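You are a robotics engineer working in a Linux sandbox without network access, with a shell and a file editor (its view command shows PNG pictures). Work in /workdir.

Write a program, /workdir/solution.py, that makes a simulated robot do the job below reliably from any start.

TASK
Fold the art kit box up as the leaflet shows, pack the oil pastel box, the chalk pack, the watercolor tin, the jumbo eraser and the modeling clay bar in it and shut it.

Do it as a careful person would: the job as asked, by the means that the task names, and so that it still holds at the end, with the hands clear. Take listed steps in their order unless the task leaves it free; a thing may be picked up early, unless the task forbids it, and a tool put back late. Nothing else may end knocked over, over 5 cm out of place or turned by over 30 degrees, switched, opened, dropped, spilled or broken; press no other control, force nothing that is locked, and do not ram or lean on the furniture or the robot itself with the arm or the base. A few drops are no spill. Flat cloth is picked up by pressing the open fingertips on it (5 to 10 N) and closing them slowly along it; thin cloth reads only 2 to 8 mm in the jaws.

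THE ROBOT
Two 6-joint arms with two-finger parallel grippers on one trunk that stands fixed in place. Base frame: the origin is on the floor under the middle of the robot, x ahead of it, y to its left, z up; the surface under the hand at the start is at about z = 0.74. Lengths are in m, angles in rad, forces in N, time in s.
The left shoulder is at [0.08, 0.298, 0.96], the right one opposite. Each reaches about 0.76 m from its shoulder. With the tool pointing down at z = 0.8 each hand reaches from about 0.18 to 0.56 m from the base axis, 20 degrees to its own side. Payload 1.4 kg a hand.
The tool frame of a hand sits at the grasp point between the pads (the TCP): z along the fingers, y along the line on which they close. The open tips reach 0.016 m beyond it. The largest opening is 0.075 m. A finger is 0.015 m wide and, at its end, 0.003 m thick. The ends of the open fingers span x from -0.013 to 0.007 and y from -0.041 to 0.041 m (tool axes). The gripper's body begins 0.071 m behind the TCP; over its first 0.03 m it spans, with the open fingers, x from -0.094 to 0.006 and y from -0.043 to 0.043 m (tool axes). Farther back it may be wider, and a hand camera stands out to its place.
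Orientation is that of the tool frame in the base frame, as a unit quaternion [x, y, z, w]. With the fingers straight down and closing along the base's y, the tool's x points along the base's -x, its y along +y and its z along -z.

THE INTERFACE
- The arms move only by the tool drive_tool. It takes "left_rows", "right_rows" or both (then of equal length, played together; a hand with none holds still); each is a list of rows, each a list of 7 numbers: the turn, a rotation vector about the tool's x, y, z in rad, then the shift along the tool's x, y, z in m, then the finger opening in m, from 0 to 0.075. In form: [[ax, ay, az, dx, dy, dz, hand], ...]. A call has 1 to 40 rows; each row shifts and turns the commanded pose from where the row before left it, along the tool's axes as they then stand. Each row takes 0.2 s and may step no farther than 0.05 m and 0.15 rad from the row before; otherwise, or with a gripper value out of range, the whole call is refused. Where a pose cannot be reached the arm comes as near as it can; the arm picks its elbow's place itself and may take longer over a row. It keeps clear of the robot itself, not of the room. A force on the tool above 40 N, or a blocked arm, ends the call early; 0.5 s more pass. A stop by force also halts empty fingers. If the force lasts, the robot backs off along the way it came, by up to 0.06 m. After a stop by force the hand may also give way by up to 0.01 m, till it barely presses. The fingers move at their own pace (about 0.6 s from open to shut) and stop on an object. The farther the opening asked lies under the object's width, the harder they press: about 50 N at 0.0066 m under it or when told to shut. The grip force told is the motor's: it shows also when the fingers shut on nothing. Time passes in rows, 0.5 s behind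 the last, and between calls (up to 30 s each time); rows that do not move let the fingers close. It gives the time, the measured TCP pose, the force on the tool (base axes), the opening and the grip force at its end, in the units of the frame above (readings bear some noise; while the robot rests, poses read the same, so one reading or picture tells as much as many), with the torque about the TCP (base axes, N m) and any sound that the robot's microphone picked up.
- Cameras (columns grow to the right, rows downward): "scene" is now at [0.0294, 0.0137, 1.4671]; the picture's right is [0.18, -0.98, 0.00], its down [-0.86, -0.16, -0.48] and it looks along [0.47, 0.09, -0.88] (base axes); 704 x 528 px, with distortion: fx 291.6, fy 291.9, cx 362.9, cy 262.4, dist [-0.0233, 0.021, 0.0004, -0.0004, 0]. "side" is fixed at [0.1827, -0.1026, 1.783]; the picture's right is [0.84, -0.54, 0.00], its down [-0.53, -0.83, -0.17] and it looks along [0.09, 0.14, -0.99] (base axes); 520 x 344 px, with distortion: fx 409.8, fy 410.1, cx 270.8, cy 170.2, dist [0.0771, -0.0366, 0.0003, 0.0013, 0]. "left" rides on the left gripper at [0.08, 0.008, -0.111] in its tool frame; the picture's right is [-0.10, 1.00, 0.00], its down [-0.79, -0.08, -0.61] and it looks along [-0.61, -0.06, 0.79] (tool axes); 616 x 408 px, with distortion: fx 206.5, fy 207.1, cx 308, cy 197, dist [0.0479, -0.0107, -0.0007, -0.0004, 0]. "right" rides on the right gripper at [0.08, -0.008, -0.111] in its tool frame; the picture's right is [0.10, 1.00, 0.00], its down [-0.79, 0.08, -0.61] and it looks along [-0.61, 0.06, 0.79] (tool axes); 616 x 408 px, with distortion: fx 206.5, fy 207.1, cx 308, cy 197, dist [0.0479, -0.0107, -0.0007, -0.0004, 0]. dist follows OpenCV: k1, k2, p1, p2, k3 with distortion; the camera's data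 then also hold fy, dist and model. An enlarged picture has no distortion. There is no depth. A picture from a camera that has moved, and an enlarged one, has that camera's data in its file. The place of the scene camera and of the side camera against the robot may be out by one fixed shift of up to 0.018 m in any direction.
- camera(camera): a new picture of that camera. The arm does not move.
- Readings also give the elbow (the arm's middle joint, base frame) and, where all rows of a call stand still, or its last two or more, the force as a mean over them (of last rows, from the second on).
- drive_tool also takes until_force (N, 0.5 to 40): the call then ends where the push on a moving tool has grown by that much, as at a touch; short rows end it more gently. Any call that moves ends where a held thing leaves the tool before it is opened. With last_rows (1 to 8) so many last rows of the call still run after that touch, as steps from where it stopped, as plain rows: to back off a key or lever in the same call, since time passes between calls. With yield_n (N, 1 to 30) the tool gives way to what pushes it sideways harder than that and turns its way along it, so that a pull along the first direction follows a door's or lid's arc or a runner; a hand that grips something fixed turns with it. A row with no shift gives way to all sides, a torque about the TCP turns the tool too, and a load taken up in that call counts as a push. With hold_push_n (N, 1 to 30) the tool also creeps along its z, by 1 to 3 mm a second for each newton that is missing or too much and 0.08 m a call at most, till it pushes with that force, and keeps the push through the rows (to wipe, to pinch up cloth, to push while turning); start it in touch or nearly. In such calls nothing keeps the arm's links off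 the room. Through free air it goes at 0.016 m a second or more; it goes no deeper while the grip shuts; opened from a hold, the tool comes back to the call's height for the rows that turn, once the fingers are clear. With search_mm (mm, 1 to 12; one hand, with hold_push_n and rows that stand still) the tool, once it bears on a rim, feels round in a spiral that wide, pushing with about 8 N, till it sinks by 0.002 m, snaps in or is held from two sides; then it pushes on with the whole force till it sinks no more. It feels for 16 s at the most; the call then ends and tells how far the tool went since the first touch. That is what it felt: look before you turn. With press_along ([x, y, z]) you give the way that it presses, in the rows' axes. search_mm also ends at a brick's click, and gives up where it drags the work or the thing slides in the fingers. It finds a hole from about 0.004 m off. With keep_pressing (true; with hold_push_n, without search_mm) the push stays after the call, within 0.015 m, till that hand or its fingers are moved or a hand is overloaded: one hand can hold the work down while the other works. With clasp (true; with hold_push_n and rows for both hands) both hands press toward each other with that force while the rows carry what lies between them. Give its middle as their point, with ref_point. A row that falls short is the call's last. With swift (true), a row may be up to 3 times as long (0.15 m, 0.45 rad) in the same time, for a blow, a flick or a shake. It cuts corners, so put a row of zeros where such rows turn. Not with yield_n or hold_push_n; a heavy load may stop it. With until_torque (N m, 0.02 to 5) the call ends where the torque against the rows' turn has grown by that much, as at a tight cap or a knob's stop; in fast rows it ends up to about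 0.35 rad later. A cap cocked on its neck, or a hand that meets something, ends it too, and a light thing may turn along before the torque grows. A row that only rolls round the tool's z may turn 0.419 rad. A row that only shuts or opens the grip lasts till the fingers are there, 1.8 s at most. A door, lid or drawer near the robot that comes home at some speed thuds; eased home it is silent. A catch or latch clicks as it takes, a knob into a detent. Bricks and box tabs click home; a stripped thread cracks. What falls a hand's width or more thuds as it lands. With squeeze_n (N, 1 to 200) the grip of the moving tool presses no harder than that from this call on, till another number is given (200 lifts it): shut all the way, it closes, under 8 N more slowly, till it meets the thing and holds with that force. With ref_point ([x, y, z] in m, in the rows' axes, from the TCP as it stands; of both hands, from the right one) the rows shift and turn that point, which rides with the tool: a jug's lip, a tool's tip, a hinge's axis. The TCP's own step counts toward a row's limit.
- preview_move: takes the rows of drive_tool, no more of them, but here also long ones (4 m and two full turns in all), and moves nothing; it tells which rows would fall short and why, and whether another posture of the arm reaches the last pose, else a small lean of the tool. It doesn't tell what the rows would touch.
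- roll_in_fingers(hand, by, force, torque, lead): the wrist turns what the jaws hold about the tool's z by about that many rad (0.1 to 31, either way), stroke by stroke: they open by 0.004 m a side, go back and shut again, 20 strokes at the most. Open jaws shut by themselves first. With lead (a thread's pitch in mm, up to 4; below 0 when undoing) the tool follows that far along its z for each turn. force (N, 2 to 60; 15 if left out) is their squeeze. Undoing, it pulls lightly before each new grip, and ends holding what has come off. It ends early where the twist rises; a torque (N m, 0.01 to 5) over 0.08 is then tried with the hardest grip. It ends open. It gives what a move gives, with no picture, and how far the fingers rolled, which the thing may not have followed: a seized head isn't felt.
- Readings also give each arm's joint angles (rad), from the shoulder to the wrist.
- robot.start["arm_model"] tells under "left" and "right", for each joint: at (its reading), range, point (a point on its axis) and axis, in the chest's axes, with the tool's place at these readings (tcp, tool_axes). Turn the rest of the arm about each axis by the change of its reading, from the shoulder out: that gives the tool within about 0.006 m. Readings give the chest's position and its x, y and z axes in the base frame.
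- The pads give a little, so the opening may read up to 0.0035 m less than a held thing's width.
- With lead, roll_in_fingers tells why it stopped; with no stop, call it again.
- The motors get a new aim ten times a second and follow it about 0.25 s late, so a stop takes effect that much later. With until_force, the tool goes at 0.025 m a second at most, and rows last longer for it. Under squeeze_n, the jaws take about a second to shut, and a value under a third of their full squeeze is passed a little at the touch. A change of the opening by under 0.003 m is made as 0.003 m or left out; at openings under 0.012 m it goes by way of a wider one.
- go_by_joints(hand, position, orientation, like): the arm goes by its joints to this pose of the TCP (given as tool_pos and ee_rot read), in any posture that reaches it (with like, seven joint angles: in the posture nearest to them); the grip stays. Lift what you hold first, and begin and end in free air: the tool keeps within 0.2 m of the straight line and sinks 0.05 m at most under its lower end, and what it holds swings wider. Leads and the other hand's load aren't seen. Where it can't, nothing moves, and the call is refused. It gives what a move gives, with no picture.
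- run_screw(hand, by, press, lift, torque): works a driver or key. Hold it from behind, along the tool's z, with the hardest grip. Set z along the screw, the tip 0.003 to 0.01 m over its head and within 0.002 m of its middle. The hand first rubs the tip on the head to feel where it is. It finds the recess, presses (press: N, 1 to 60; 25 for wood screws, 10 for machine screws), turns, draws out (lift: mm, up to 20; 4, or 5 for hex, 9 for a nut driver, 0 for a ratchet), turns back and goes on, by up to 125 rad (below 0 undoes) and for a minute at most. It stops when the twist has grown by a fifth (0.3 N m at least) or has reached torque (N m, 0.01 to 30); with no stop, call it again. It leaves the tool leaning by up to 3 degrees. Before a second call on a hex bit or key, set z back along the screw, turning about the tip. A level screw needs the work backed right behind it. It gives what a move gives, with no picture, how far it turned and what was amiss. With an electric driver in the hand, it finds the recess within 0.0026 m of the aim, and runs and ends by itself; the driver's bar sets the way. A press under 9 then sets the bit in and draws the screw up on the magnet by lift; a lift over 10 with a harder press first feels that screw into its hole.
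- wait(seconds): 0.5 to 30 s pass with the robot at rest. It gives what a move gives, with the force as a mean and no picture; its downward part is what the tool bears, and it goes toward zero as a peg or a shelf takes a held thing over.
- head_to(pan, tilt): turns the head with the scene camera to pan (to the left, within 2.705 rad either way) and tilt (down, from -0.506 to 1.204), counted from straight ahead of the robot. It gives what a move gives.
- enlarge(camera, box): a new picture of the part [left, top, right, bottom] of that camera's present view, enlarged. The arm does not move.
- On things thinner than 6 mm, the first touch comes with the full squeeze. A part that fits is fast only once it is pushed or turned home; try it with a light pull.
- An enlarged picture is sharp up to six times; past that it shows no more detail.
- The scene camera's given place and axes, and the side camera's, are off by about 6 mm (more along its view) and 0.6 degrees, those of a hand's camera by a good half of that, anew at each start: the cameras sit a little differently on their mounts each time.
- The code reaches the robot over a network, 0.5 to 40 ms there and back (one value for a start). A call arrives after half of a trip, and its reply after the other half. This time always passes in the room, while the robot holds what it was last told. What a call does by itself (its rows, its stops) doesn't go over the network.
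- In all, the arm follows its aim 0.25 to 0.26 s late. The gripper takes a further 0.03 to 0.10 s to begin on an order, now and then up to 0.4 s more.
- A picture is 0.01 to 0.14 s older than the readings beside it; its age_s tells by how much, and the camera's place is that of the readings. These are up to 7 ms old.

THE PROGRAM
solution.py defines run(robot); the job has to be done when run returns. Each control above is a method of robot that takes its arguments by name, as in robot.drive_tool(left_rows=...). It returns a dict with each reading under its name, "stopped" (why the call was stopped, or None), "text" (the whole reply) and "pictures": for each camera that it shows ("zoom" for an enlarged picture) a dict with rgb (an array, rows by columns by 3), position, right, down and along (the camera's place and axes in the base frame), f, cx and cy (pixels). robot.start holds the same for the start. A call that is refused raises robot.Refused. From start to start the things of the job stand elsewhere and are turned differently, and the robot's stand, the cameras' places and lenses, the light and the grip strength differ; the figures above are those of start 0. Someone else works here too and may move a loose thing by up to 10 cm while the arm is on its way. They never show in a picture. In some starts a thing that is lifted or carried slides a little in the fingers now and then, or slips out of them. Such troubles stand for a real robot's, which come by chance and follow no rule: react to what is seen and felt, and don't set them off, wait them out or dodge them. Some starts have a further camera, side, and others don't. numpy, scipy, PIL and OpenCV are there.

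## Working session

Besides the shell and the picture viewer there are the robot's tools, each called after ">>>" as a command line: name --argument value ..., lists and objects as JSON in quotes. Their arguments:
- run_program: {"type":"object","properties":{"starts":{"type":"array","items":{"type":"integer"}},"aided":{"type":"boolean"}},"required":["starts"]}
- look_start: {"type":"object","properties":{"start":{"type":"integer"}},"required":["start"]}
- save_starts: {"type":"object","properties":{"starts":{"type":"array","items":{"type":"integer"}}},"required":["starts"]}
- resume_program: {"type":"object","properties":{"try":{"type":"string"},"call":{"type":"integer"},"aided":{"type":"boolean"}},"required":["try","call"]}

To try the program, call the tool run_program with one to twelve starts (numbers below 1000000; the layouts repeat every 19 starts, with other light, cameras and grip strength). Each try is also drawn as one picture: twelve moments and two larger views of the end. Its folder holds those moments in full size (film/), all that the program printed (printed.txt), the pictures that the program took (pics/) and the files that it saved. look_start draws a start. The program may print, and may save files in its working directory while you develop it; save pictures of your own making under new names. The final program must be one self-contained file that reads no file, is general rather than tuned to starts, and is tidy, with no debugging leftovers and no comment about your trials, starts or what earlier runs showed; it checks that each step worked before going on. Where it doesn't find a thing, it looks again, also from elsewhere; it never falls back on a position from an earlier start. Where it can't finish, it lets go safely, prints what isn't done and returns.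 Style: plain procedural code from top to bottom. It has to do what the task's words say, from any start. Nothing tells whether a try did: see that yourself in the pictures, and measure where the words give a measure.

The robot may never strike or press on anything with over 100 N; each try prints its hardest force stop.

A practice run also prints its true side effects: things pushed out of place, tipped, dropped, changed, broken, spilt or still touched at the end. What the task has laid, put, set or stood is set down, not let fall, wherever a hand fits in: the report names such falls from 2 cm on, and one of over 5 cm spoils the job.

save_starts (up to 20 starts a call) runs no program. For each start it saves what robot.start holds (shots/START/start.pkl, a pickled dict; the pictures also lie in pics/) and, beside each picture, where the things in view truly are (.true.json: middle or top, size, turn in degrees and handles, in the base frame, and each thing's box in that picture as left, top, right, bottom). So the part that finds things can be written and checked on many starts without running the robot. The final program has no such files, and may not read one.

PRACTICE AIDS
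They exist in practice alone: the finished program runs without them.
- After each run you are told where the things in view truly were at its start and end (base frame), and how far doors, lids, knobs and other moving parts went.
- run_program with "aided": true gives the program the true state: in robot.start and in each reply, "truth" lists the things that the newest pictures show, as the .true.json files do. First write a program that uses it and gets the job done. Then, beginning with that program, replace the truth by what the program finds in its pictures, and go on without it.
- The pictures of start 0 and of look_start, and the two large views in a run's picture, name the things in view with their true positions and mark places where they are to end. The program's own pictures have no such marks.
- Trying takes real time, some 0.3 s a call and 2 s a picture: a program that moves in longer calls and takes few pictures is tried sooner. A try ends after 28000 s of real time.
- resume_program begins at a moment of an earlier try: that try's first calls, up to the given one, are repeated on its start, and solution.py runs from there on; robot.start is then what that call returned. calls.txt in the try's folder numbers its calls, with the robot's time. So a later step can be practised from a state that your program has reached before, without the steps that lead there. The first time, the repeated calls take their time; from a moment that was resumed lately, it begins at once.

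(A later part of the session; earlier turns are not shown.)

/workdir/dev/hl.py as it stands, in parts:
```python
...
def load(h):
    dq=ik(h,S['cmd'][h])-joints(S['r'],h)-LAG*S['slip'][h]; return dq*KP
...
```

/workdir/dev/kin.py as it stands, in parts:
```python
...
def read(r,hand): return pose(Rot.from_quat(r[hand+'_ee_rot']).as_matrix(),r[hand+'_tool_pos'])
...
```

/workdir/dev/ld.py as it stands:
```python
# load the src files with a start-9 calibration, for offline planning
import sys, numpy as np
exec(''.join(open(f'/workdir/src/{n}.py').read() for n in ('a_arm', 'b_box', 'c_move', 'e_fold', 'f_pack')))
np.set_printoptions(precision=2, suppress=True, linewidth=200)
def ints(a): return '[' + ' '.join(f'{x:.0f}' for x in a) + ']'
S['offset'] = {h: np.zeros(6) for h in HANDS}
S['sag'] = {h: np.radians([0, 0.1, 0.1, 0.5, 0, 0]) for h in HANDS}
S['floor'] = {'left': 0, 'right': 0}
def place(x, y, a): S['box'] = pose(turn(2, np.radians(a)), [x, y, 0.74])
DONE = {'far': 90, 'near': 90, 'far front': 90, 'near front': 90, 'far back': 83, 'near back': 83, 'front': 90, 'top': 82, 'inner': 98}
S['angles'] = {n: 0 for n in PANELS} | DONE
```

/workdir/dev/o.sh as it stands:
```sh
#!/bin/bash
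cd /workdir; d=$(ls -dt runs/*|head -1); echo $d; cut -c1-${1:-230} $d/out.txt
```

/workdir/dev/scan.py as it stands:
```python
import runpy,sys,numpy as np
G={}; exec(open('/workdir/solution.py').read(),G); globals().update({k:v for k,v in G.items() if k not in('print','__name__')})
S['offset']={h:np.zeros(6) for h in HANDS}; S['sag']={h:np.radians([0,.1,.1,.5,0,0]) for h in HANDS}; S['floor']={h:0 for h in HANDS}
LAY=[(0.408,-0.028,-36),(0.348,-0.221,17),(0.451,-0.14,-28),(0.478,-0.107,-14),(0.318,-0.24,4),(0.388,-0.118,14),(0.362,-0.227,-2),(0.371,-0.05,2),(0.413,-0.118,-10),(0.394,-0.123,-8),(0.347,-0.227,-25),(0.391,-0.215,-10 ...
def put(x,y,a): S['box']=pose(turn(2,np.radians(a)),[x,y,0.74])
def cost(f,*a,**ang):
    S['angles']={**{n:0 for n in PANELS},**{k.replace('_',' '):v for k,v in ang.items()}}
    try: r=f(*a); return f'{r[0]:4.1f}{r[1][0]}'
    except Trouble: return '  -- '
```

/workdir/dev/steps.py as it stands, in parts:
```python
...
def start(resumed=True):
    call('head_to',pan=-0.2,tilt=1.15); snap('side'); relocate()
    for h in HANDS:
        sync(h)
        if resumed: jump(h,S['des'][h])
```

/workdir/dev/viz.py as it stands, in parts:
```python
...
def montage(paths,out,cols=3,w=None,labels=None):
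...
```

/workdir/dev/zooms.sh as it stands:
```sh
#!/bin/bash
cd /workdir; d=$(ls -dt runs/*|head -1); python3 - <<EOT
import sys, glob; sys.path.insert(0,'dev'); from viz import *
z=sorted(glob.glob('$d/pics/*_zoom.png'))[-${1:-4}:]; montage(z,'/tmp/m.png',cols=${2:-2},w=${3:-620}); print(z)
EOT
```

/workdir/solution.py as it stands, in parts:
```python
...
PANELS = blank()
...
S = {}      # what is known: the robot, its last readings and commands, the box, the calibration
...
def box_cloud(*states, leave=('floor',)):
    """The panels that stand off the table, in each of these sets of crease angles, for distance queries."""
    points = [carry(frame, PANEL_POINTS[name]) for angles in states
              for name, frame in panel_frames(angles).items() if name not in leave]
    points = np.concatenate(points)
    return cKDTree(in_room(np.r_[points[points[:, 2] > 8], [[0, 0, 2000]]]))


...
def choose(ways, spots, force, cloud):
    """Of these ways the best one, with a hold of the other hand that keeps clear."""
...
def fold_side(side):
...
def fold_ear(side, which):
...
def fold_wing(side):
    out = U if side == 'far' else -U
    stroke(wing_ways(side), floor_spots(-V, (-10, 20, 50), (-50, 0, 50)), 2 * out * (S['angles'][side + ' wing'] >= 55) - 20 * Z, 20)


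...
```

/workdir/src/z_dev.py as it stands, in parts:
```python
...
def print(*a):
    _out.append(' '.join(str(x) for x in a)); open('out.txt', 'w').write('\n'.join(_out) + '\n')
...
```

>>> resume_program --try "runs/080_start9" --call 627 --aided true

```text
start 9: the program ran to its end; ended at 1115 s after 58 calls; force stops 0; side effects: none; picture: runs/081_start9/film.png
truly, at the start (base frame, m): art kit box middle [0.394, -0.123, 0.741], turned 172.0 degrees; oil pastel box middle [0.494, 0.243, 0.754], turned -76.0 degrees; art kit box inside top [0.394, -0.125, 0.743], turned 172.0 degrees; chalk pack middle [0.416, 0.239, 0.755], turned -80.0 degrees; watercolor tin middle [0.347, 0.213, 0.753], turned -76.0 degrees; jumbo eraser middle [0.281, 0.212, 0.754], turned -80.0 degrees; modeling clay bar middle [0.227, 0.188, 0.755], turned -76.0 degrees; art kit box right side middle [0.257, -0.105, 0.741], turned to 0.0 degrees (shut 90.0, open 0.0); art kit box right front ear middle [0.273, 0.012, 0.741], turned to -0.0 degrees (shut 90.0, open 0.0); art kit box front wall middle [0.41, -0.006, 0.741], turned to -0.0 degrees (shut 90.0, open 0.0); art kit box wall top middle [0.414, 0.024, 0.741], turned to -0.0 degrees (shut 90.0, open 0.0); supplies mat middle [0.366, 0.223, 0.742], turned -78.0 degrees; art kit box right back ear middle [0.242, -0.221, 0.741], turned to 0.0 degrees (shut 90.0, open 0.0); art kit box inner wall middle [0.418, 0.053, 0.741], turned to -0.0 degrees (shut 90.0, open 0.0); art kit box back wall middle [0.378, -0.24, 0.741], turned to -0.0 degrees (shut 90.0, open 0.0); art kit box left front ear middle [0.546, -0.025, 0.741], turned to -0.0 degrees (shut 90.0, open 0.0)
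truly, at the end (base frame, m): art kit box middle [0.4, -0.094, 0.741], turned 154.0 degrees; oil pastel box middle [0.329, -0.091, 0.752], turned 64.0 degrees; art kit box inside top [0.399, -0.095, 0.743], turned 154.0 degrees; chalk pack middle [0.427, -0.122, 0.753], turned -26.0 degrees; watercolor tin middle [0.449, -0.072, 0.751], turned -26.0 degrees; supplies mat middle [0.366, 0.223, 0.742], turned -78.0 degrees; art kit box back wall middle [0.359, -0.177, 0.768], turned to 87.8 degrees (shut 90.0, open 0.0); art kit box right back ear middle [0.287, -0.137, 0.768], turned to 89.7 degrees (shut 90.0, open 0.0); art kit box lid middle [0.397, -0.1, 0.791], turned to 94.4 degrees (shut 90.0, open 0.0)
truly, parts that move: art kit box right side turns from 90 (shut) to 0 (open) degrees: 0 at the start, 0 to 88.8 on the way, 88.8 at the end; art kit box right front ear turns from 90 (shut) to 0 (open) degrees: -0 at the start, -0 to 89.6 on the way, 89.6 at the end; art kit box front wall turns from 90 (shut) to 0 (open) degrees: -0 at the start, -0 to 89.5 on the way, 89.5 at the end; art kit box wall top turns from 90 (shut) to 0 (open) degrees: -0 at the start, -0 to 82.1 on the way, 82.1 at the end; art kit box right back ear turns from 90 (shut) to 0 (open) degrees: 0 at the start, 0 to 90 on the way, 89.7 at the end; art kit box inner wall turns from 90 (shut) to 0 (open) degrees: -0 at the start, -0 to 97.1 on the way, 97 at the end; art kit box back wall turns from 90 (shut) to 0 (open) degrees: -0 at the start, -0 to 90.5 on the way, 87.8 at the end; art kit box left front ear turns from 90 (shut) to 0 (open) degrees: -0 at the start, -0 to 89.8 on the way, 89.8 at the end
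```

```bash
cd /workdir; dev/o.sh 260; dev/zooms.sh 8 3 520
```

```text
runs/081_start9
plan 0.02 right [0 -289 197] [[-1.0, 0.0, 0.0], [-0.0, 0.21, -0.98]] [-60. -28.  21.] [[0.1, 0.92, -0.38], [-0.2, -0.35, -0.91]] 0.032
6 push |l [-60 -32 24] e[-0 -4 3] F[0 0 -10] w0 |r [-1 -279 146] e[-1 0 -2] F[0 -0 2] w60 |box [0 0 1] -30 0 far=90 near=89 far_front=90 near_front=90 far_back=82 near_back=83 front=90 top=82 inner=97 back=15 lid=25 far_wing=100 near_wing=100 flap=38
7 fold |l [-60 -31 24] e[0 -3 3] F[0 0 -10] w0 |r [7 -284 84] e[7 7 4] F[-1 -4 -5] w2 |box [1 3 1] -29 0 back=0 lid=23 flap=114
9 off |l [-60 -31 32] e[-0 -3 1] F[0 0 -0] w0 |r [-2 -287 177] e[-2 1 -0] F[0 -0 2] w50 |box [-1 1 1] -30 0 back=7 lid=24 flap=62
12 set |box [-1 1 1] -30 0 
plan [13 -230 155] [[-0.91, 0.0, 0.41], [-0.29, 0.71, -0.65]]
plan [-20 81 125] [[-0.98, -0.0, -0.21], [0.14, -0.74, -0.65]]
16 push |l [-25 91 31] e[-5 -4 -4] F[0 -0 1] w0 |r [16 -293 85] e[-4 2 0] F[1 -1 1] w52 |box [0 0 1] -30 0 far=89
17 lid |l [-25 90 31] e[-5 -5 -4] F[0 -0 1] w0 |r [19 -113 87] e[-1 4 4] F[0 -1 -0] w52 |box [0 0 1] -30 0 far_back=87 near_back=87 back=56 lid=45
18 lid |l [-25 90 31] e[-5 -5 -4] F[0 -0 1] w0 |r [18 -59 74] e[-2 1 -2] F[0 0 -3] w52 |box [0 0 1] -30 0 far_back=90 near_back=90 back=90 lid=63
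20 over |l [-19 89 137] e[1 -0 -2] F[1 -0 -0] w0 |r [18 -58 74] e[-2 2 -2] F[0 0 -3] w52 |box [0 0 1] -29 0 
21 tuck |l [-22 79 121] e[-2 -2 -4] F[-0 -0 -1] w0 |r [19 -57 75] e[-1 3 -1] F[1 0 -1] w52 |box [0 1 1] -29 0 flap=64
23 tuck |l [-22 74 117] e[-2 -3 -3] F[0 -4 -2] w0 |r [19 -56 75] e[-1 4 -1] F[1 2 -1] w52 |box [0 1 1] -29 0 flap=82
25 tuck |l [-26 56 113] e[-6 -13 1] F[0 -6 0] w0 |r [20 -52 78] e[0 7 3] F[1 5 -2] w52 |box [-0 2 1] -28 0 lid=59 flap=126
27 tuck |l [-28 53 92] e[-8 -21 6] F[0 -4 1] w0 |r [20 -48 75] e[0 8 6] F[1 6 -5] w52 |box [-1 4 1] -27 0 lid=64 flap=139
29 tuck |l [-30 54 70] e[-10 -23 13] F[1 -4 1] w0 |r [21 -44 71] e[1 9 8] F[0 6 -7] w52 |box [-1 6 1] -26 0 lid=70 flap=141
31 off |l [-20 64 114] e[-0 -1 -1] F[-0 0 1] w0 |r [23 -46 57] e[3 6 2] F[-0 -1 -8] w52 |box [-1 5 1] -26 0 back=88 lid=93 flap=87
32 press |l [-28 68 49] e[-8 3 -7] F[0 -0 -10] w0 |r [23 -46 56] e[3 5 0] F[-0 -1 -7] w52 |box [-1 5 1] -26 0 lid=94 flap=85
33 leave |l [-21 67 117] e[-1 2 -3] F[0 -0 1] w0 |r [17 -50 106] e[-3 1 0] F[1 -1 1] w52 |box [-1 5 1] -26 0 
36 set |box [-1 5 1] -26 0 
box 0.400 -0.094 -26 far=89 near=89 far_front=90 near_front=90 far_back=90 near_back=90 front=90 top=82 inner=97 back=88 lid=94 far_wing=100 near_wing=100 flap=85
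['runs/081_start9/pics/719_zoom.png', 'runs/081_start9/pics/728_zoom.png', 'runs/081_start9/pics/733_zoom.png', 'runs/081_start9/pics/736_zoom.png', 'runs/081_start9/pics/739_zoom.png', 'runs/081_start9/pics/742_zoom.png', 'runs/081_start9/pics/745_zoom.png', 'runs/081_start9/pics/756_zoom.png']
```

View /tmp/m.png

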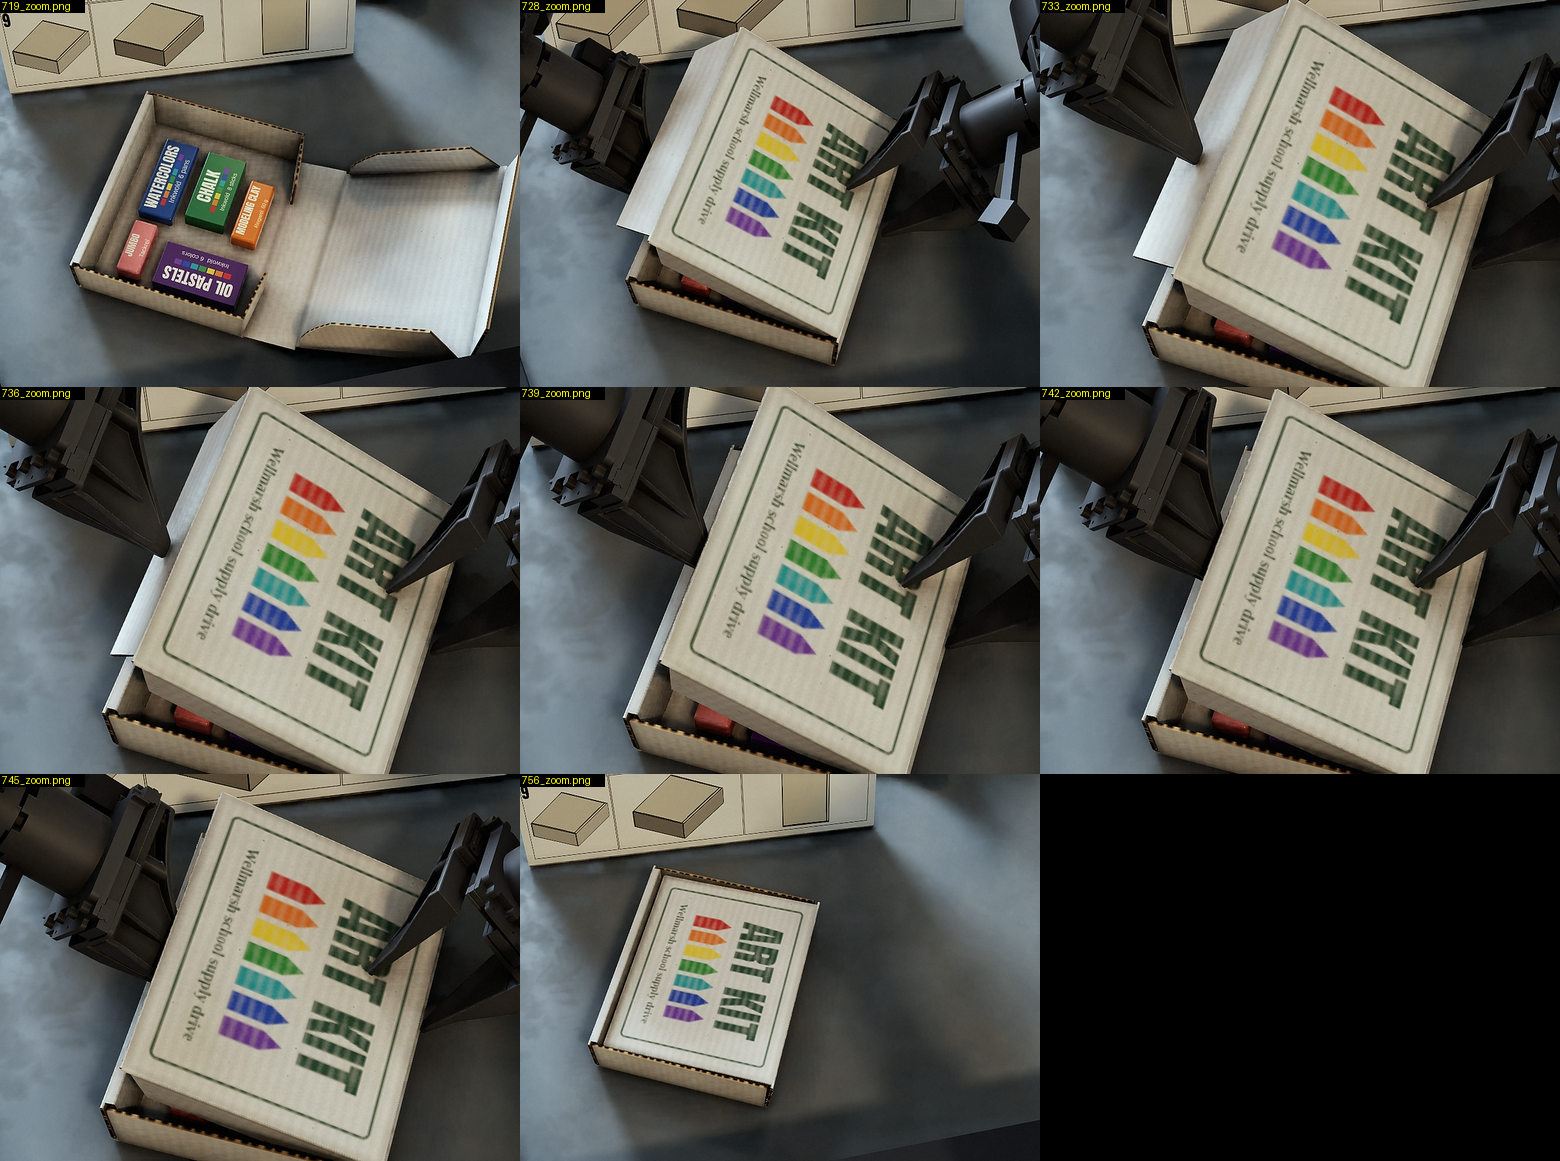

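```bash
cd /workdir
cp -r src /tmp/src_0100; mkdir -p bak; cp -r src bak/src_0100
cat > dev/scan2.py <<'E'
import sys, pickle, time
exec(open('/workdir/dev/ld.py').read())
ZERO = {n: 0 for n in PANELS}
out = {}
def stroke(ways, spots, force, step=30, sweeps=()):
    global last
    try: last = choose(ways, spots, force, box_cloud(*[S['angles'] | a for a in ({}, *sweeps)]))
    except Trouble: last = (99, '-')
SIDES = dict(far=86, near=86)
EARS = SIDES | {'far front': 83, 'near front': 83, 'far back': 83, 'near back': 83}
STEPS = [('far1', {}, lambda: fold_side('far')), ('far2', dict(far=16), lambda: fold_side('far')),
         ('near1', {}, lambda: fold_side('near')), ('near2', dict(near=16), lambda: fold_side('near')),
         ('ff', SIDES, lambda: fold_ear('far', 'front')), ('fb', SIDES, lambda: fold_ear('far', 'back')),
         ('nf', SIDES, lambda: fold_ear('near', 'front')), ('nb', SIDES, lambda: fold_ear('near', 'back')),
         ('F1', EARS, fold_front), ('F2', EARS | dict(front=10, top=4, inner=3), fold_front), ('F3', EARS | dict(front=10, top=50, inner=3), fold_front),
         ('F4', EARS | dict(front=43, top=55, inner=3), fold_front),
         ('B1', DONE, fold_back), ('B2', DONE | dict(back=6, lid=4), fold_back), ('B3', DONE | dict(back=26, lid=27), fold_back),
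         ('wf1', DONE | dict(back=42, lid=27), lambda: fold_wing('far')), ('wn1', DONE | dict(back=42, lid=27), lambda: fold_wing('near')),
         ('wf2', DONE | {'back': 42, 'lid': 27, 'far wing': 70}, lambda: fold_wing('far')), ('wn2', DONE | {'back': 42, 'lid': 27, 'near wing': 70}, lambda: fold_wing('near')),
         ('fl', DONE | {'back': 42, 'lid': 27, 'near wing': 99, 'far wing': 99}, fold_flap)]
grid = [(x, y, a) for y in (-0.12, -0.20, -0.05) for a in (-20, -30, -10, 0, -40, 12) for x in (0.41, 0.38, 0.44, 0.35, 0.47, 0.32)]
f = open('/tmp/scan2.txt', 'w'); f.write(' ' * 18 + ' '.join(f'{n:>5}' for n, _, _ in STEPS) + '\n')
for P in grid:
    place(*P); t = time.time(); row = []
    for name, angles, fn in STEPS:
        S['angles'] = ZERO | angles; fn(); out[P, name] = last[:2]
        row.append('    -' if last[0] > 90 else f'{last[0]:4.1f}{last[1][0]}')
    f.write(f'{P[0]:.2f} {P[1]:5.2f} {P[2]:4d}   ' + ' '.join(row) + f'  {time.time() - t:.0f}s\n'); f.flush()
    pickle.dump(out, open('/tmp/scan2.pkl', 'wb'))
E
OMP_NUM_THREADS=1 nohup python3 dev/scan2.py > /tmp/scan2.log 2>&1 &
cat dev/fitcam.py dev/armfit.py; grep -n "LAY" dev/scan.py | head -3 | cut -c1-900; ls runs/004_start9/pics | wc -l; cat runs/004_start9/solution.py | tail -40
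```

```text
import sys; sys.path.insert(0,'/workdir/dev')
from viz import *; from kin import *
from scipy.optimize import least_squares
from scipy.ndimage import map_coordinates, gaussian_filter
HALF=np.array([(0,201),(44,201),(45.5,204),(76.5,204),(78,201),(105.5,201),(108.5,151.1),(108.5,144.7),(112,144.7),(112,91.6),
 None or (np.nan,np.nan),(114.5,92),(114.5,147),(152,147),(162.5,127),(162.5,88.2),(164.5,88.2),(164.5,-88.2),(162.5,-88.2),(162.5,-127),(152,-147),(114.5,-147),(114.5,-92),
 (np.nan,np.nan),(107,-151),(117,-154),(127,-161),(139,-177),(151.5,-200),(151.5,-293),(107,-310),(107,-317.5),(102,-317.5),(90.5,-362),(0,-362)])/1000
def outline(step=0.006):
    P=[];N=[];K=[]
    for k,(a,b) in enumerate(zip(HALF[:-1],HALF[1:])):
        L=np.linalg.norm(b-a)
        if not L>0.008 or k in (11,21): continue
        n=int(L/step); t=(b-a)/L
        for s in (np.arange(n)+0.5)/n:
            for m in (1,-1):
                P.append((a+s*(b-a))*[m,1]); N.append(np.array([-t[1],t[0]])*[m,1]); K.append(k)
    return np.array(P),np.array(N),np.array(K)
def camT(p): return pose(Rot.from_matrix(np.column_stack([p['right'],p['down'],p['along']])).as_matrix(),p['position'])
def withT(p,T): return {**p,'right':T[:3,0],'down':T[:3,1],'along':T[:3,2],'position':T[:3,3]}
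def nudge(x,T,c): 
    R=Rot.from_rotvec(x[:3]).as_matrix(); return pose(R,c+x[3:]-R@c)@T
def fit(p,B,T0=None,coarse=True,mask=None):
    P,N,K=outline(); g=cv2.GaussianBlur(np.log(p['rgb'].astype(np.float32).mean(2)+20),(0,0),0.8); H,W=g.shape
    P3=(B@np.c_[P,np.full(len(P),0.003),np.ones(len(P))].T).T[:,:3]; N3=np.c_[N,np.zeros(len(P))]@B[:3,:3].T
    T=camT(p) if T0 is None else T0
    see=np.einsum('ij,ij->i',N3,T[:3,3]-P3)>0
    def pr(T):
        q=withT(p,T); a=project(q,P3); t=project(q,P3+0.001*np.cross([0,0,1],N3))-a; b=project(q,P3+0.001*N3)-a
        n=np.c_[t[:,1],-t[:,0]]; n/=np.linalg.norm(n,axis=1)[:,None]; n*=np.sign((n*b).sum(1))[:,None]
        d=(P3-T[:3,3])@T[:3,:3]
        ok=(d[:,2]>0.03)&(np.abs(d[:,0]/d[:,2])<1.6)&(np.abs(d[:,1]/d[:,2])<1.2)&(a[:,0]>5)&(a[:,0]<W-5)&(a[:,1]>5)&(a[:,1]<H-5)
        if mask is not None: ok&=~mask[np.clip(a[:,1],0,H-1).astype(int),np.clip(a[:,0],0,W-1).astype(int)]
        return a,n,ok
    def samp(im,a): return map_coordinates(im,[a[...,1]-0.5,a[...,0]-0.5],order=1,mode='nearest')
    if coarse:
        g2=cv2.GaussianBlur(g,(0,0),2.0); best=(-1e9,T)
        for az in np.radians([-4,-2,0,2,4]):
            for ax in np.radians(np.arange(-7,7.1,1)):
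                for ay in np.radians(np.arange(-7,7.1,1)):
                    T1=T@pose(Rot.from_rotvec([ax,ay,az]).as_matrix(),[0,0,0]); a,n,ok=pr(T1)
                    s=np.clip(samp(g2,a-3*n)-samp(g2,a+3*n),-0.1,0.4)[ok].sum()
                    if s>best[0]: best=(s,T1)
        T=best[1]
    for rad in ([14,10,7,4,3,2.5] if coarse else [12,8,5,3,2.5]):
        a,n,ok=pr(T); s=np.arange(-rad-1,rad+1.01,0.25)
        prof=samp(np.exp(g),a[:,None]+s[None,:,None]*n[:,None]); d=(prof[:,:-4]-prof[:,4:]); s=s[2:-2]
        dl=d/(prof[:,:-4]+prof[:,4:])*2
        j=(d*np.exp(-0.5*(s/rad)**2)).argmax(1); i=np.arange(len(j)); ok&=(dl[i,j]>0.06)&(j>0)&(j<len(s)-1)
        jj=np.clip(j,1,len(s)-2); off=0.5*(d[i,jj-1]-d[i,jj+1])/(d[i,jj-1]-2*d[i,jj]+d[i,jj+1]-1e-9)
        m=a+(s[j]+0.25*np.clip(off,-1,1))[:,None]*n
        Q=P3-np.outer(see,[0,0,SIDE])
        def res(x): return ((project(withT(p,nudge(x,T,T[:3,3])),Q[ok])-m[ok])*n[ok]).sum(1)
        sol=least_squares(res,np.zeros(6),loss='cauchy',f_scale=max(0.4,rad/6)); r=res(sol.x); T=nudge(sol.x,T,T[:3,3])
    cov=np.linalg.inv(sol.jac.T@sol.jac+1e-9*np.eye(6))*0.3**2
    return T,dict(ok=ok,r=r,m=m,K=K,see=see,cov=cov,P=P)
SIDE=0.0
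def handmask(h):
    m=np.zeros((408,616),np.uint8)
    poly=np.array([(262,168),(245,172),(150,262),(148,300),(200,408),(440,408),(448,290),(425,235),(366,180),(352,180),(356,295),(255,290)])
    if h=='left': poly=poly*[-1,1]+[616,0]
    cv2.fillPoly(m,[poly.astype(np.int32)],1); return cv2.dilate(m,np.ones((13,13)))>0
def draw(p,T,B,inf):
    im=cv2.resize(p['rgb'],None,fx=2,fy=2,interpolation=cv2.INTER_CUBIC); P=inf['P']
    a=project(withT(p,T),(B@np.c_[P,np.full(len(P),0.003),np.ones(len(P))].T).T[:,:3])
    for q,o in zip(a,inf['ok']):
        if np.abs(q).max()<3000: cv2.circle(im,(int(q[0]*2),int(q[1]*2)),1,(0,255,0) if o else (255,0,0),-1)
    return im
def trueframe(log):
    T={}
    for e in log:
        for t in e['r'].get('truth') or []: T[t['name'].replace('art kit box ','')]=t
    ref={'art kit box':(0,0),'lid':(0,-231.2),'front wall':(0,118.1),'back wall':(0,-118.2),'inner wall':(0,177.3),'right side':(-137.9,0),'left side':(137.9,0),'left front ear':(137.9,117.5),'right front ear':(-137.9,117.5),'left back ear':(137.9,-117.5),'right back ear':(-137.9,-117.5),'lid flap':(0,-339.7),'wall top':(0,147.9)}
    a=np.array([ref[k] for k in ref if k in T])/1000; b=np.array([T[k]['centre'][:2] for k in ref if k in T])
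    za=(a-a.mean(0))@[1,1j]; zb=(b-b.mean(0))@[1,1j]; ang=np.angle((zb*za.conj()).sum()); R=rz(ang)
    return pose(R,[*(b.mean(0)-R[:2,:2]@a.mean(0)),0.74])
if __name__=='__main__':
    np.set_printoptions(precision=2,suppress=True,linewidth=200)
    for run in sys.argv[1:]:
        log=pickle.load(open(run+'/log.pkl','rb')); B=trueframe(log)
        files=sorted(f for f in glob.glob(run+'/pics/*.png') if '000_' not in f); ents=[e for e in log if e['name'] in('camera','enlarge')]
        out=[]; ims=[]; last=None; k=0
        for i,e in enumerate(log):
            if 'left_tool_pos' in e['r']: last=e['r']
            if e['name'] not in ('camera','enlarge'): continue
            f=files[k]; k+=1; p=load(f); h=f.split('_')[-1][:-4]
            T,inf=fit(p,B,mask=handmask(h) if h in SIGN else None,coarse=h!='zoom'); T0=camT(p)
            print(h[0],inf['ok'].sum(),(np.abs(inf['r'])<1).sum(),np.round(np.median(np.abs(inf['r'])),2),(T[:3,3]-T0[:3,3])*1000,np.degrees(Rot.from_matrix(T[:3,:3]@T0[:3,:3].T).as_rotvec()),np.sqrt(np.diag(inf['cov']))[3:]*1000)
            out.append(dict(h=h,T=T,T0=T0,r=last,cov=inf['cov'],inf=inf,i=i,f=f)); ims.append(draw(p,T,B,inf))
        pickle.dump(out,open(run+'/fits.pkl','wb')); montage(ims[1:5],'/tmp/a.png',2,w=900)
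import sys; sys.path.insert(0,'/workdir/dev')
from fitcam import *
np.set_printoptions(precision=2,suppress=True,linewidth=200)
def grav(h,q):
    pts,ax,T=chain(h,q)
    ms=[(1.24,(pts[1]+pts[2])/2,2),(0.85,(pts[2]+pts[3])/2,3),(0.46,(pts[3]+pts[4])/2,4),(0.35,pts[4],5),(0.65,(T@[-0.044,0,-0.09,1])[:3],6)]
    return np.array([sum(m*np.cross(c-pts[j],[0,0,-9.81])@ax[j] for m,c,k in ms if j<k) for j in range(6)])
def model(h,x,e,use):
    q=joints(e['r'],h); g=grav(h,q)
    dq=x[:6]+x[12:18]*g*use[0]+x[18:24]*np.tanh(g/0.2)*use[1]+use[2]*x[24:30]*e['dir']+use[3]*(x[30:36]*np.sin(q)+x[36:42]*np.cos(q))
    X=np.linalg.inv(read(e['r'],h))@e['T0']
    return fk(h,q+dq)@np.linalg.inv(fk(h,q))@read(e['r'],h)@pose(Rot.from_rotvec(x[6:9]).as_matrix(),x[9:12])@X
if __name__=='__main__':
  for run in sys.argv[1:]:
    F=pickle.load(open(run+'/fits2.pkl','rb')); log=pickle.load(open(run+'/log.pkl','rb'))
    for h in SIGN:
        E=[e for e in F if e['h']==h]
        for e in E:
            d=ik(h,log[e['i']]['cmd'][h])-joints(e['r'],h); e['dir']=np.tanh(d/0.003)
        for use in [(1,0,0,0),(1,0,1,0),(1,0,1,1)]:
            def errs(x):
                o=[]
                for e in E:
                    M=model(h,x,e,use); o.append(np.r_[Rot.from_matrix(M[:3,:3]@e['T'][:3,:3].T).as_rotvec(),M[:3,3]-e['T'][:3,3]])
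                return np.array(o)
            Ls=[np.linalg.inv(np.linalg.cholesky(e['cov']*2+np.diag([0.001]*3+[0.0003]*3)**2)) for e in E]
            pr=np.r_[[0.04]*6,[0.007]*3,[0.004]*3,[0.02]*6,[0.02]*6,[0.02]*6,[0.02]*12]
            sol=least_squares(lambda x:np.r_[np.concatenate([L@r for L,r in zip(Ls,errs(x))]),x/pr],np.zeros(42)); x=sol.x; r=errs(x)
            print(run[-7:],h,use,'cost',round(sol.cost),'rms deg',np.degrees(r[:,:3].std(0)),'mm',r[:,3:].std(0)*1000)
            if use==(1,0,1,0): print('      off',np.degrees(x[:6]),'he',np.degrees(x[6:9]),x[9:12]*1000,'comp',np.degrees(x[12:18]),np.degrees(x[18:24] if use[1] else x[24:30]))
4:LAY=[(0.408,-0.028,-36),(0.348,-0.221,17),(0.451,-0.14,-28),(0.478,-0.107,-14),(0.318,-0.24,4),(0.388,-0.118,14),(0.362,-0.227,-2),(0.371,-0.05,2),(0.413,-0.118,-10),(0.394,-0.123,-8),(0.347,-0.227,-25),(0.391,-0.215,-10),(0.463,-0.25,-1),(0.474,-0.145,-22),(0.419,-0.046,-7),(0.485,-0.25,-15),(0.346,-0.015,-30),(0.382,-0.216,-4),(0.488,-0.094,-27)]
68
        x,y=x*s+2*p1*x*y+p2*(r2+2*x*x), y*s+p1*(r2+2*y*y)+2*p2*x*y
    return np.stack([p['cx']+p['f']*x,p['cy']+p.get('fy',p['f'])*y],-1)
def snap(cam):
    p=call('camera',camera=cam)['pictures'][cam]; S[cam]=p; return p
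def zoom(cam,P,half):
    p=S.get(cam) or snap(cam); u,v=project(p,P); w=half*p['f']/((np.array(P)-p['position'])@p['along']); H,W=p['rgb'].shape[:2]; h=w*H/W
    u=np.clip(u,w,W-w); v=np.clip(v,h,H-h)
    return call('enlarge',camera=cam,box=[int(u-w),int(v-h),int(u+w),int(v+h)])['pictures']['zoom']
def angles(tag=''):
    r=S['r']; T={t['name'].replace('art kit box ',''):t for t in LOG[-1]['r'].get('truth') or []}
    b=T.get('art kit box',{})
    print(len(LOG)-1,tag,b.get('centre'),b.get('yaw'),b.get('tilt'),{''.join(w[0] for w in n.split()):t['now'] for n,t in T.items() if 'now' in t})
_out=[]
def print(*a):
    _out.append(' '.join(str(x) for x in a)); open('out.txt','w').write('\n'.join(_out)+'\n')
def boxframe():
    t=S['truth']['art kit box']; a=np.radians(t['yaw']-180)
    return pose(rz(a),[t['centre'][0],t['centre'][1],0.740])
PARK={'left':tool([0.28,0.40,0.97],[0,0,-1],[-1,0,0]),'right':tool([0.27,-0.52,0.97],[0,0,-1],[-0.8,0.6,0])}
def run(robot):
    begin(robot); B=boxframe()
    call('head_to',pan=-0.2,tilt=1.1)
    drive(PARK['left'],PARK['right'],step=0.045)
    snap('scene'); zoom('scene',(B@[0,-0.08,0,1])[:3],0.33)
    rng=np.random.default_rng(1)
    for h in ['right','left']:
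        n=0
        while n<14:
            p=(B@[rng.uniform(-0.1,0.16),rng.uniform(-0.25,0.2) if h=='right' else rng.uniform(-0.1,0.25),rng.uniform(0.09,0.16),1])[:3]
            R=Rot.from_rotvec([*rng.uniform(-0.6,0.6,2),0]).as_matrix()@rz(rng.uniform(-2,2))@ry(np.pi)
            T=pose(R,p)
            if margin(h,T)<0.1: continue
            cam=T@[0.08,0,-0.111,1]; d=R@[-0.25,0,0.97]; hit=np.linalg.inv(B)@[*(cam[:3]+d*(0.74-cam[2])/d[2]),1]
            if d[2]>-0.7 or abs(hit[0])>0.1 or not -0.2<hit[1]<0.12: continue
            if (np.linalg.inv(B)@T@[-0.094,0,-0.08,1])[0]>0.2 or (np.linalg.inv(B)@T@[-0.044,0,-0.2,1])[0]>0.2: continue
            if min(margin(h,between(S['cmd'][h],T,t)) for t in np.linspace(0,1,12))<0.03: continue
            drive(**{h:T},step=0.045,turn=0.145); snap(h); show('',[h]); n+=1
        q=ik(h,PARK[h])
        call('go_by_joints',hand=h,position=list(PARK[h][:3,3]),orientation=list(Rot.from_matrix(PARK[h][:3,:3]).as_quat())); S['cmd'][h]=PARK[h]; show('park',[h])
    save()
```

```bash
cd /workdir; cat dev/viz.py | head -30; python3 - <<'E'
import sys; sys.path.insert(0,'dev'); from viz import *
montage([f'shots/{i}/pics/000_scene.png' for i in range(19)],'/tmp/m.png',cols=5,w=400)
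E
```

```text
import json, numpy as np, cv2, pickle, glob
from PIL import Image
def load(path):
    p=json.load(open(path.replace('.png','.json')))
    for k in ['position','right','down','along']: p[k]=np.array(p[k],float)
    p['rgb']=np.array(Image.open(path).convert('RGB'))
    return p
def project(p,P):
    d=np.asarray(P,float)-p['position']
    z=d@p['along']; x=d@p['right']/z; y=d@p['down']/z
    if 'dist' in p:
        k1,k2,p1,p2,k3=p['dist']; r2=x*x+y*y; s=1+k1*r2+k2*r2*r2+k3*r2**3
        x,y=x*s+2*p1*x*y+p2*(r2+2*x*x), y*s+p1*(r2+2*y*y)+2*p2*x*y
    return np.stack([p['cx']+p['f']*x,p['cy']+p.get('fy',p['f'])*y],-1)
def montage(paths,out,cols=3,w=None,labels=None):
    ims=[Image.open(q).convert('RGB') if isinstance(q,str) else Image.fromarray(q) for q in paths]
    if w: ims=[im.resize((w,int(im.height*w/im.width)),Image.LANCZOS) for im in ims]
    W=max(i.width for i in ims); H=max(i.height for i in ims)
    M=Image.new('RGB',(W*cols,H*((len(ims)+cols-1)//cols)))
    from PIL import ImageDraw
    for j,im in enumerate(ims):
        d=ImageDraw.Draw(im); t=labels[j] if labels else (paths[j].split('/')[-1] if isinstance(paths[j],str) else '')
        d.rectangle([0,0,7*len(t),12],fill='black'); d.text((2,0),t,fill='yellow')
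        M.paste(im,((j%cols)*W,(j//cols)*H))
    M.save(out)
```

View /tmp/m.png

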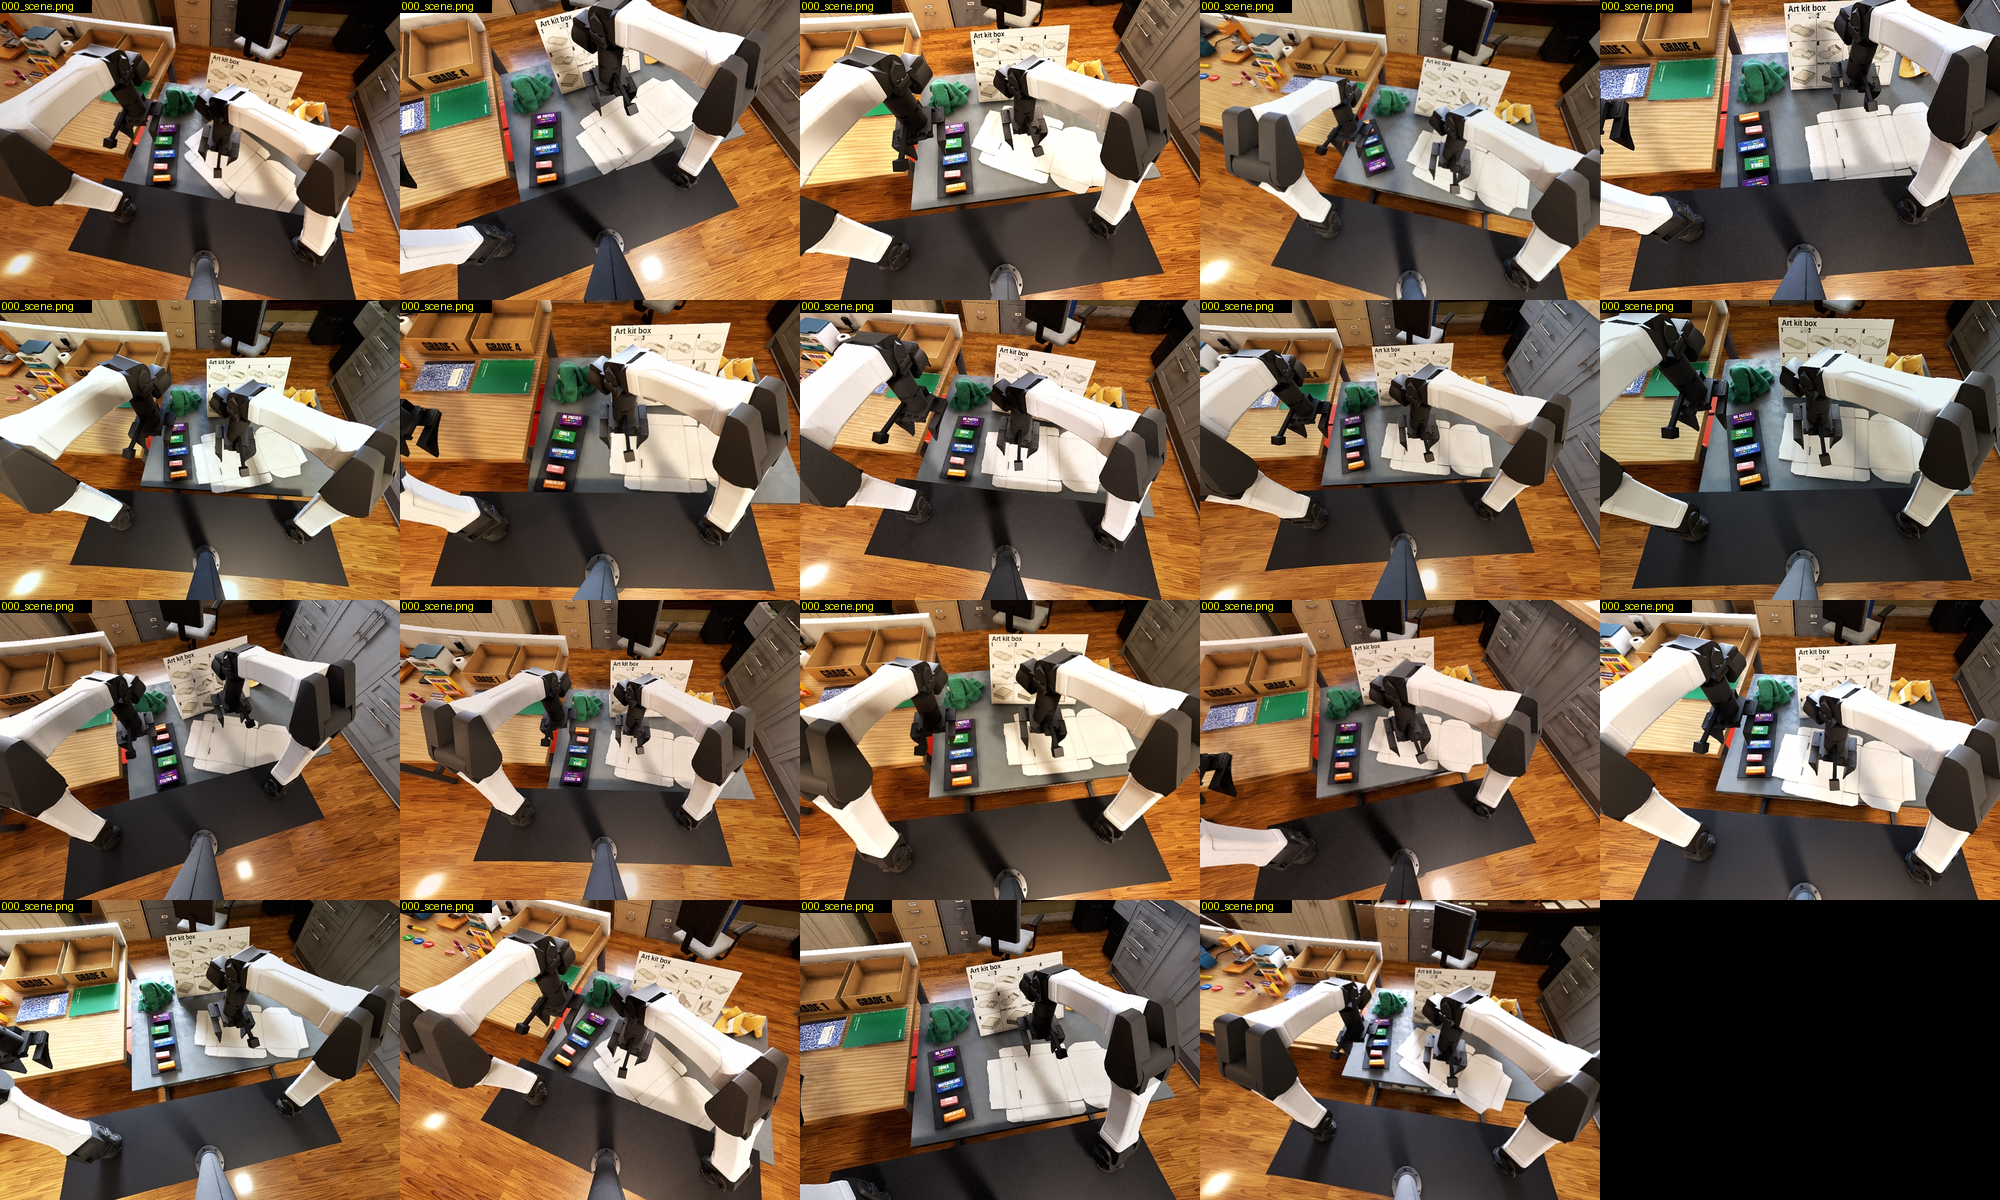

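```bash
cd /workdir; cat /tmp/scan2.txt; cat /tmp/scan2.log; cat runs/081_start9/pics/756_zoom.json; echo; cat runs/081_start9/pics/000_scene.json; echo; python3 - <<'E'
import json,pickle,glob
from PIL import Image
print(Image.open('runs/081_start9/pics/756_zoom.png').size)
for i in range(19):
    s=pickle.load(open(f'shots/{i}/start.pkl','rb')); p=s['pictures']['scene']
    T={t['name']:t for f in glob.glob(f'shots/{i}/pics/*.true.json') for t in json.load(open(f))['things']}
    print(i,p['rgb'].shape[:2],round(p['f']),[round(x,3) for x in p['position']],s['head pan, tilt'],T['art kit box']['centre'][2],s['pictures']['left']['rgb'].shape[:2],round(s['pictures']['left']['f']),'side' in s['pictures'],[round(x,2) for x in s['left_tool_pos']+s['right_tool_pos']])
print(sorted(T)); print(p.keys())
E
```

```text
                   far1  far2 near1 near2    ff    fb    nf    nb    F1    F2    F3    F4    B1    B2    B3   wf1   wn1   wf2   wn2    fl
0.41 -0.12  -20    1.3r  1.1r  1.3l  0.8l  3.4l  1.0r  0.7l  2.2r  0.6l  1.0l  1.0l  1.6l  1.0r  2.4r  1.7r  1.9r  1.5r     -  1.6r  0.6r  15s
0.38 -0.12  -20    1.0r  0.7r  1.6l  1.4l  2.8l  1.0r  0.7l  5.7r  0.5l  0.6l  0.9l  1.4l  1.3r  2.9r  2.1r  1.6r  1.3r  1.2r     -  0.5r  16s
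0.44 -0.12  -20    1.8r  1.5r  1.0l  0.7l     -  1.1r  0.7l  1.1r  0.9l  1.1l  1.5l  1.9l  1.1r  1.7r  2.0r     -  1.9r     -  1.8r  0.6r  12s
0.35 -0.12  -20    0.9r  0.7r  3.5l  2.4l  1.9l  0.9r  0.6l     -  0.5l  0.6l  0.4l  1.1l  1.7r     -  2.7r  1.5r  2.4r  0.9r     -  0.4r  15s
0.47 -0.12  -20       -  1.9r  1.2l  1.0l     -  1.2r  0.7l  1.2r  1.2l  1.4l  1.6l     -  1.3r  1.9r  2.1r     -  2.4r     -     -  0.8r  11s
0.32 -0.12  -20    1.1r  0.8r     -     -  1.1l  0.9r  1.0l     -  0.5l  0.5l  0.4l  1.0l     -     -     -  1.4r  3.1r  0.8r     -  0.4r  13s
0.41 -0.12  -30    1.0r  0.7r  1.0l  0.7l     -  1.0r  0.7l  3.7r  0.9l  1.0l  1.4l  1.5l  1.7r  4.1r  1.6r  1.4r  1.5r  1.1r  1.5r  0.1r  14s
0.38 -0.12  -30    0.9r  0.7r  1.0l  0.8l     -  1.0r  0.7l     -  0.6l  0.7l  1.0l  1.4l     -     -  2.2r  1.1r  1.7r  1.0r  1.9r  0.1r  14s
0.44 -0.12  -30    1.4r  1.1r  1.0l  0.6l     -  1.1r  0.7l  2.1r  1.2l  1.4l  1.5l  2.2l  1.5r  2.9r  1.4r  1.5r  1.6r  1.4r  1.8r  0.2r  14s
{"position": [0.0218, -0.0138, 1.4612], "right": [-0.1991, -0.98, 0.0], "down": [-0.8948, 0.1818, -0.4078], "along": [0.3996, -0.0812, -0.9131], "f": 1014.2, "cx": 259.8, "cy": 372.1, "age_s": 0.04}

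(704, 525)
0 (528, 704) 292 [np.float64(0.029), np.float64(0.014), np.float64(1.467)] [0.18, 1.07] 0.741 (408, 616) 206 True [0.28, 0.27, 1.01, 0.27, 0.01, 0.95]
1 (528, 704) 325 [np.float64(0.015), np.float64(-0.021), np.float64(1.458)] [-0.326, 1.201] 0.741 (408, 616) 206 True [0.26, 0.46, 1.01, 0.31, -0.14, 1.02]
2 (528, 704) 343 [np.float64(0.028), np.float64(-0.009), np.float64(1.465)] [-0.122, 1.098] 0.741 (408, 616) 206 True [0.29, 0.16, 1.02, 0.32, -0.1, 0.95]
3 (528, 704) 302 [np.float64(0.033), np.float64(0.017), np.float64(1.471)] [0.215, 1.016] 0.741 (408, 616) 206 True [0.3, 0.3, 0.95, 0.27, -0.04, 0.95]
4 (528, 704) 374 [np.float64(0.021), np.float64(-0.004), np.float64(1.459)] [-0.061, 1.176] 0.741 (408, 616) 206 True [0.26, 0.47, 0.97, 0.36, -0.17, 0.95]
5 (528, 704) 278 [np.float64(0.03), np.float64(0.005), np.float64(1.466)] [0.07, 1.079] 0.741 (408, 616) 206 True [0.28, 0.19, 1.02, 0.26, -0.07, 0.98]
6 (528, 704) 371 [np.float64(0.025), np.float64(0.001), np.float64(1.462)] [0.012, 1.133] 0.741 (408, 616) 206 True [0.24, 0.49, 0.98, 0.27, -0.05, 0.95]
7 (528, 704) 307 [np.float64(0.027), np.float64(0.008), np.float64(1.464)] [0.108, 1.108] 0.741 (408, 616) 206 True [0.27, 0.29, 1.02, 0.27, 0.0, 0.95]
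8 (528, 704) 272 [np.float64(0.027), np.float64(-0.004), np.float64(1.464)] [-0.056, 1.105] 0.741 (408, 616) 206 True [0.33, 0.3, 0.99, 0.27, -0.07, 0.99]
9 (528, 704) 357 [np.float64(0.024), np.float64(-0.002), np.float64(1.462)] [-0.026, 1.14] 0.741 (408, 616) 206 True [0.31, 0.24, 1.0, 0.27, -0.05, 0.95]
10 (528, 704) 283 [np.float64(0.022), np.float64(-0.018), np.float64(1.462)] [-0.257, 1.14] 0.741 (408, 616) 206 True [0.31, 0.12, 0.95, 0.33, -0.22, 0.95]
11 (528, 704) 270 [np.float64(0.028), np.float64(0.001), np.float64(1.464)] [0.016, 1.105] 0.741 (408, 616) 206 True [0.35, 0.18, 0.95, 0.32, -0.09, 0.95]
12 (528, 704) 338 [np.float64(0.03), np.float64(-0.009), np.float64(1.467)] [-0.117, 1.066] 0.741 (408, 616) 206 True [0.36, 0.17, 0.95, 0.31, -0.13, 0.98]
13 (528, 704) 296 [np.float64(0.029), np.float64(-0.016), np.float64(1.467)] [-0.215, 1.072] 0.741 (408, 616) 206 True [0.24, 0.49, 1.0, 0.26, -0.08, 1.0]
14 (528, 704) 344 [np.float64(0.034), np.float64(0.006), np.float64(1.471)] [0.079, 1.026] 0.741 (408, 616) 206 True [0.32, 0.23, 1.02, 0.27, -0.04, 0.95]
15 (528, 704) 300 [np.float64(0.026), np.float64(-0.014), np.float64(1.464)] [-0.194, 1.107] 0.741 (408, 616) 206 True [0.34, 0.51, 0.95, 0.3, -0.15, 1.0]
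16 (528, 704) 305 [np.float64(0.022), np.float64(0.027), np.float64(1.464)] [0.372, 1.11] 0.741 (408, 616) 206 True [0.26, 0.29, 1.01, 0.27, 0.04, 0.95]
17 (528, 704) 358 [np.float64(0.037), np.float64(-0.016), np.float64(1.475)] [-0.183, 0.976] 0.741 (408, 616) 206 True [0.26, 0.47, 1.01, 0.38, -0.19, 0.95]
18 (528, 704) 285 [np.float64(0.036), np.float64(0.012), np.float64(1.473)] [0.143, 1.002] 0.741 (408, 616) 206 True [0.32, 0.23, 0.97, 0.27, -0.06, 1.01]
['art kit box', 'art kit box back wall', 'art kit box inner wall', 'art kit box inside', 'art kit box lid', 'art kit box right back ear', 'art kit box right front ear', 'art kit box right lid wing', 'art kit box right side', 'art kit box wall top', 'chalk pack', 'jumbo eraser', 'modeling clay bar', 'oil pastel box', 'supplies mat', 'watercolor tin']
dict_keys(['position', 'right', 'down', 'along', 'f', 'cx', 'cy', 'fy', 'dist', 'model', 'age_s', 'rgb'])cat: runs/081_start9/pics/000_scene.json: No such file or directory
```

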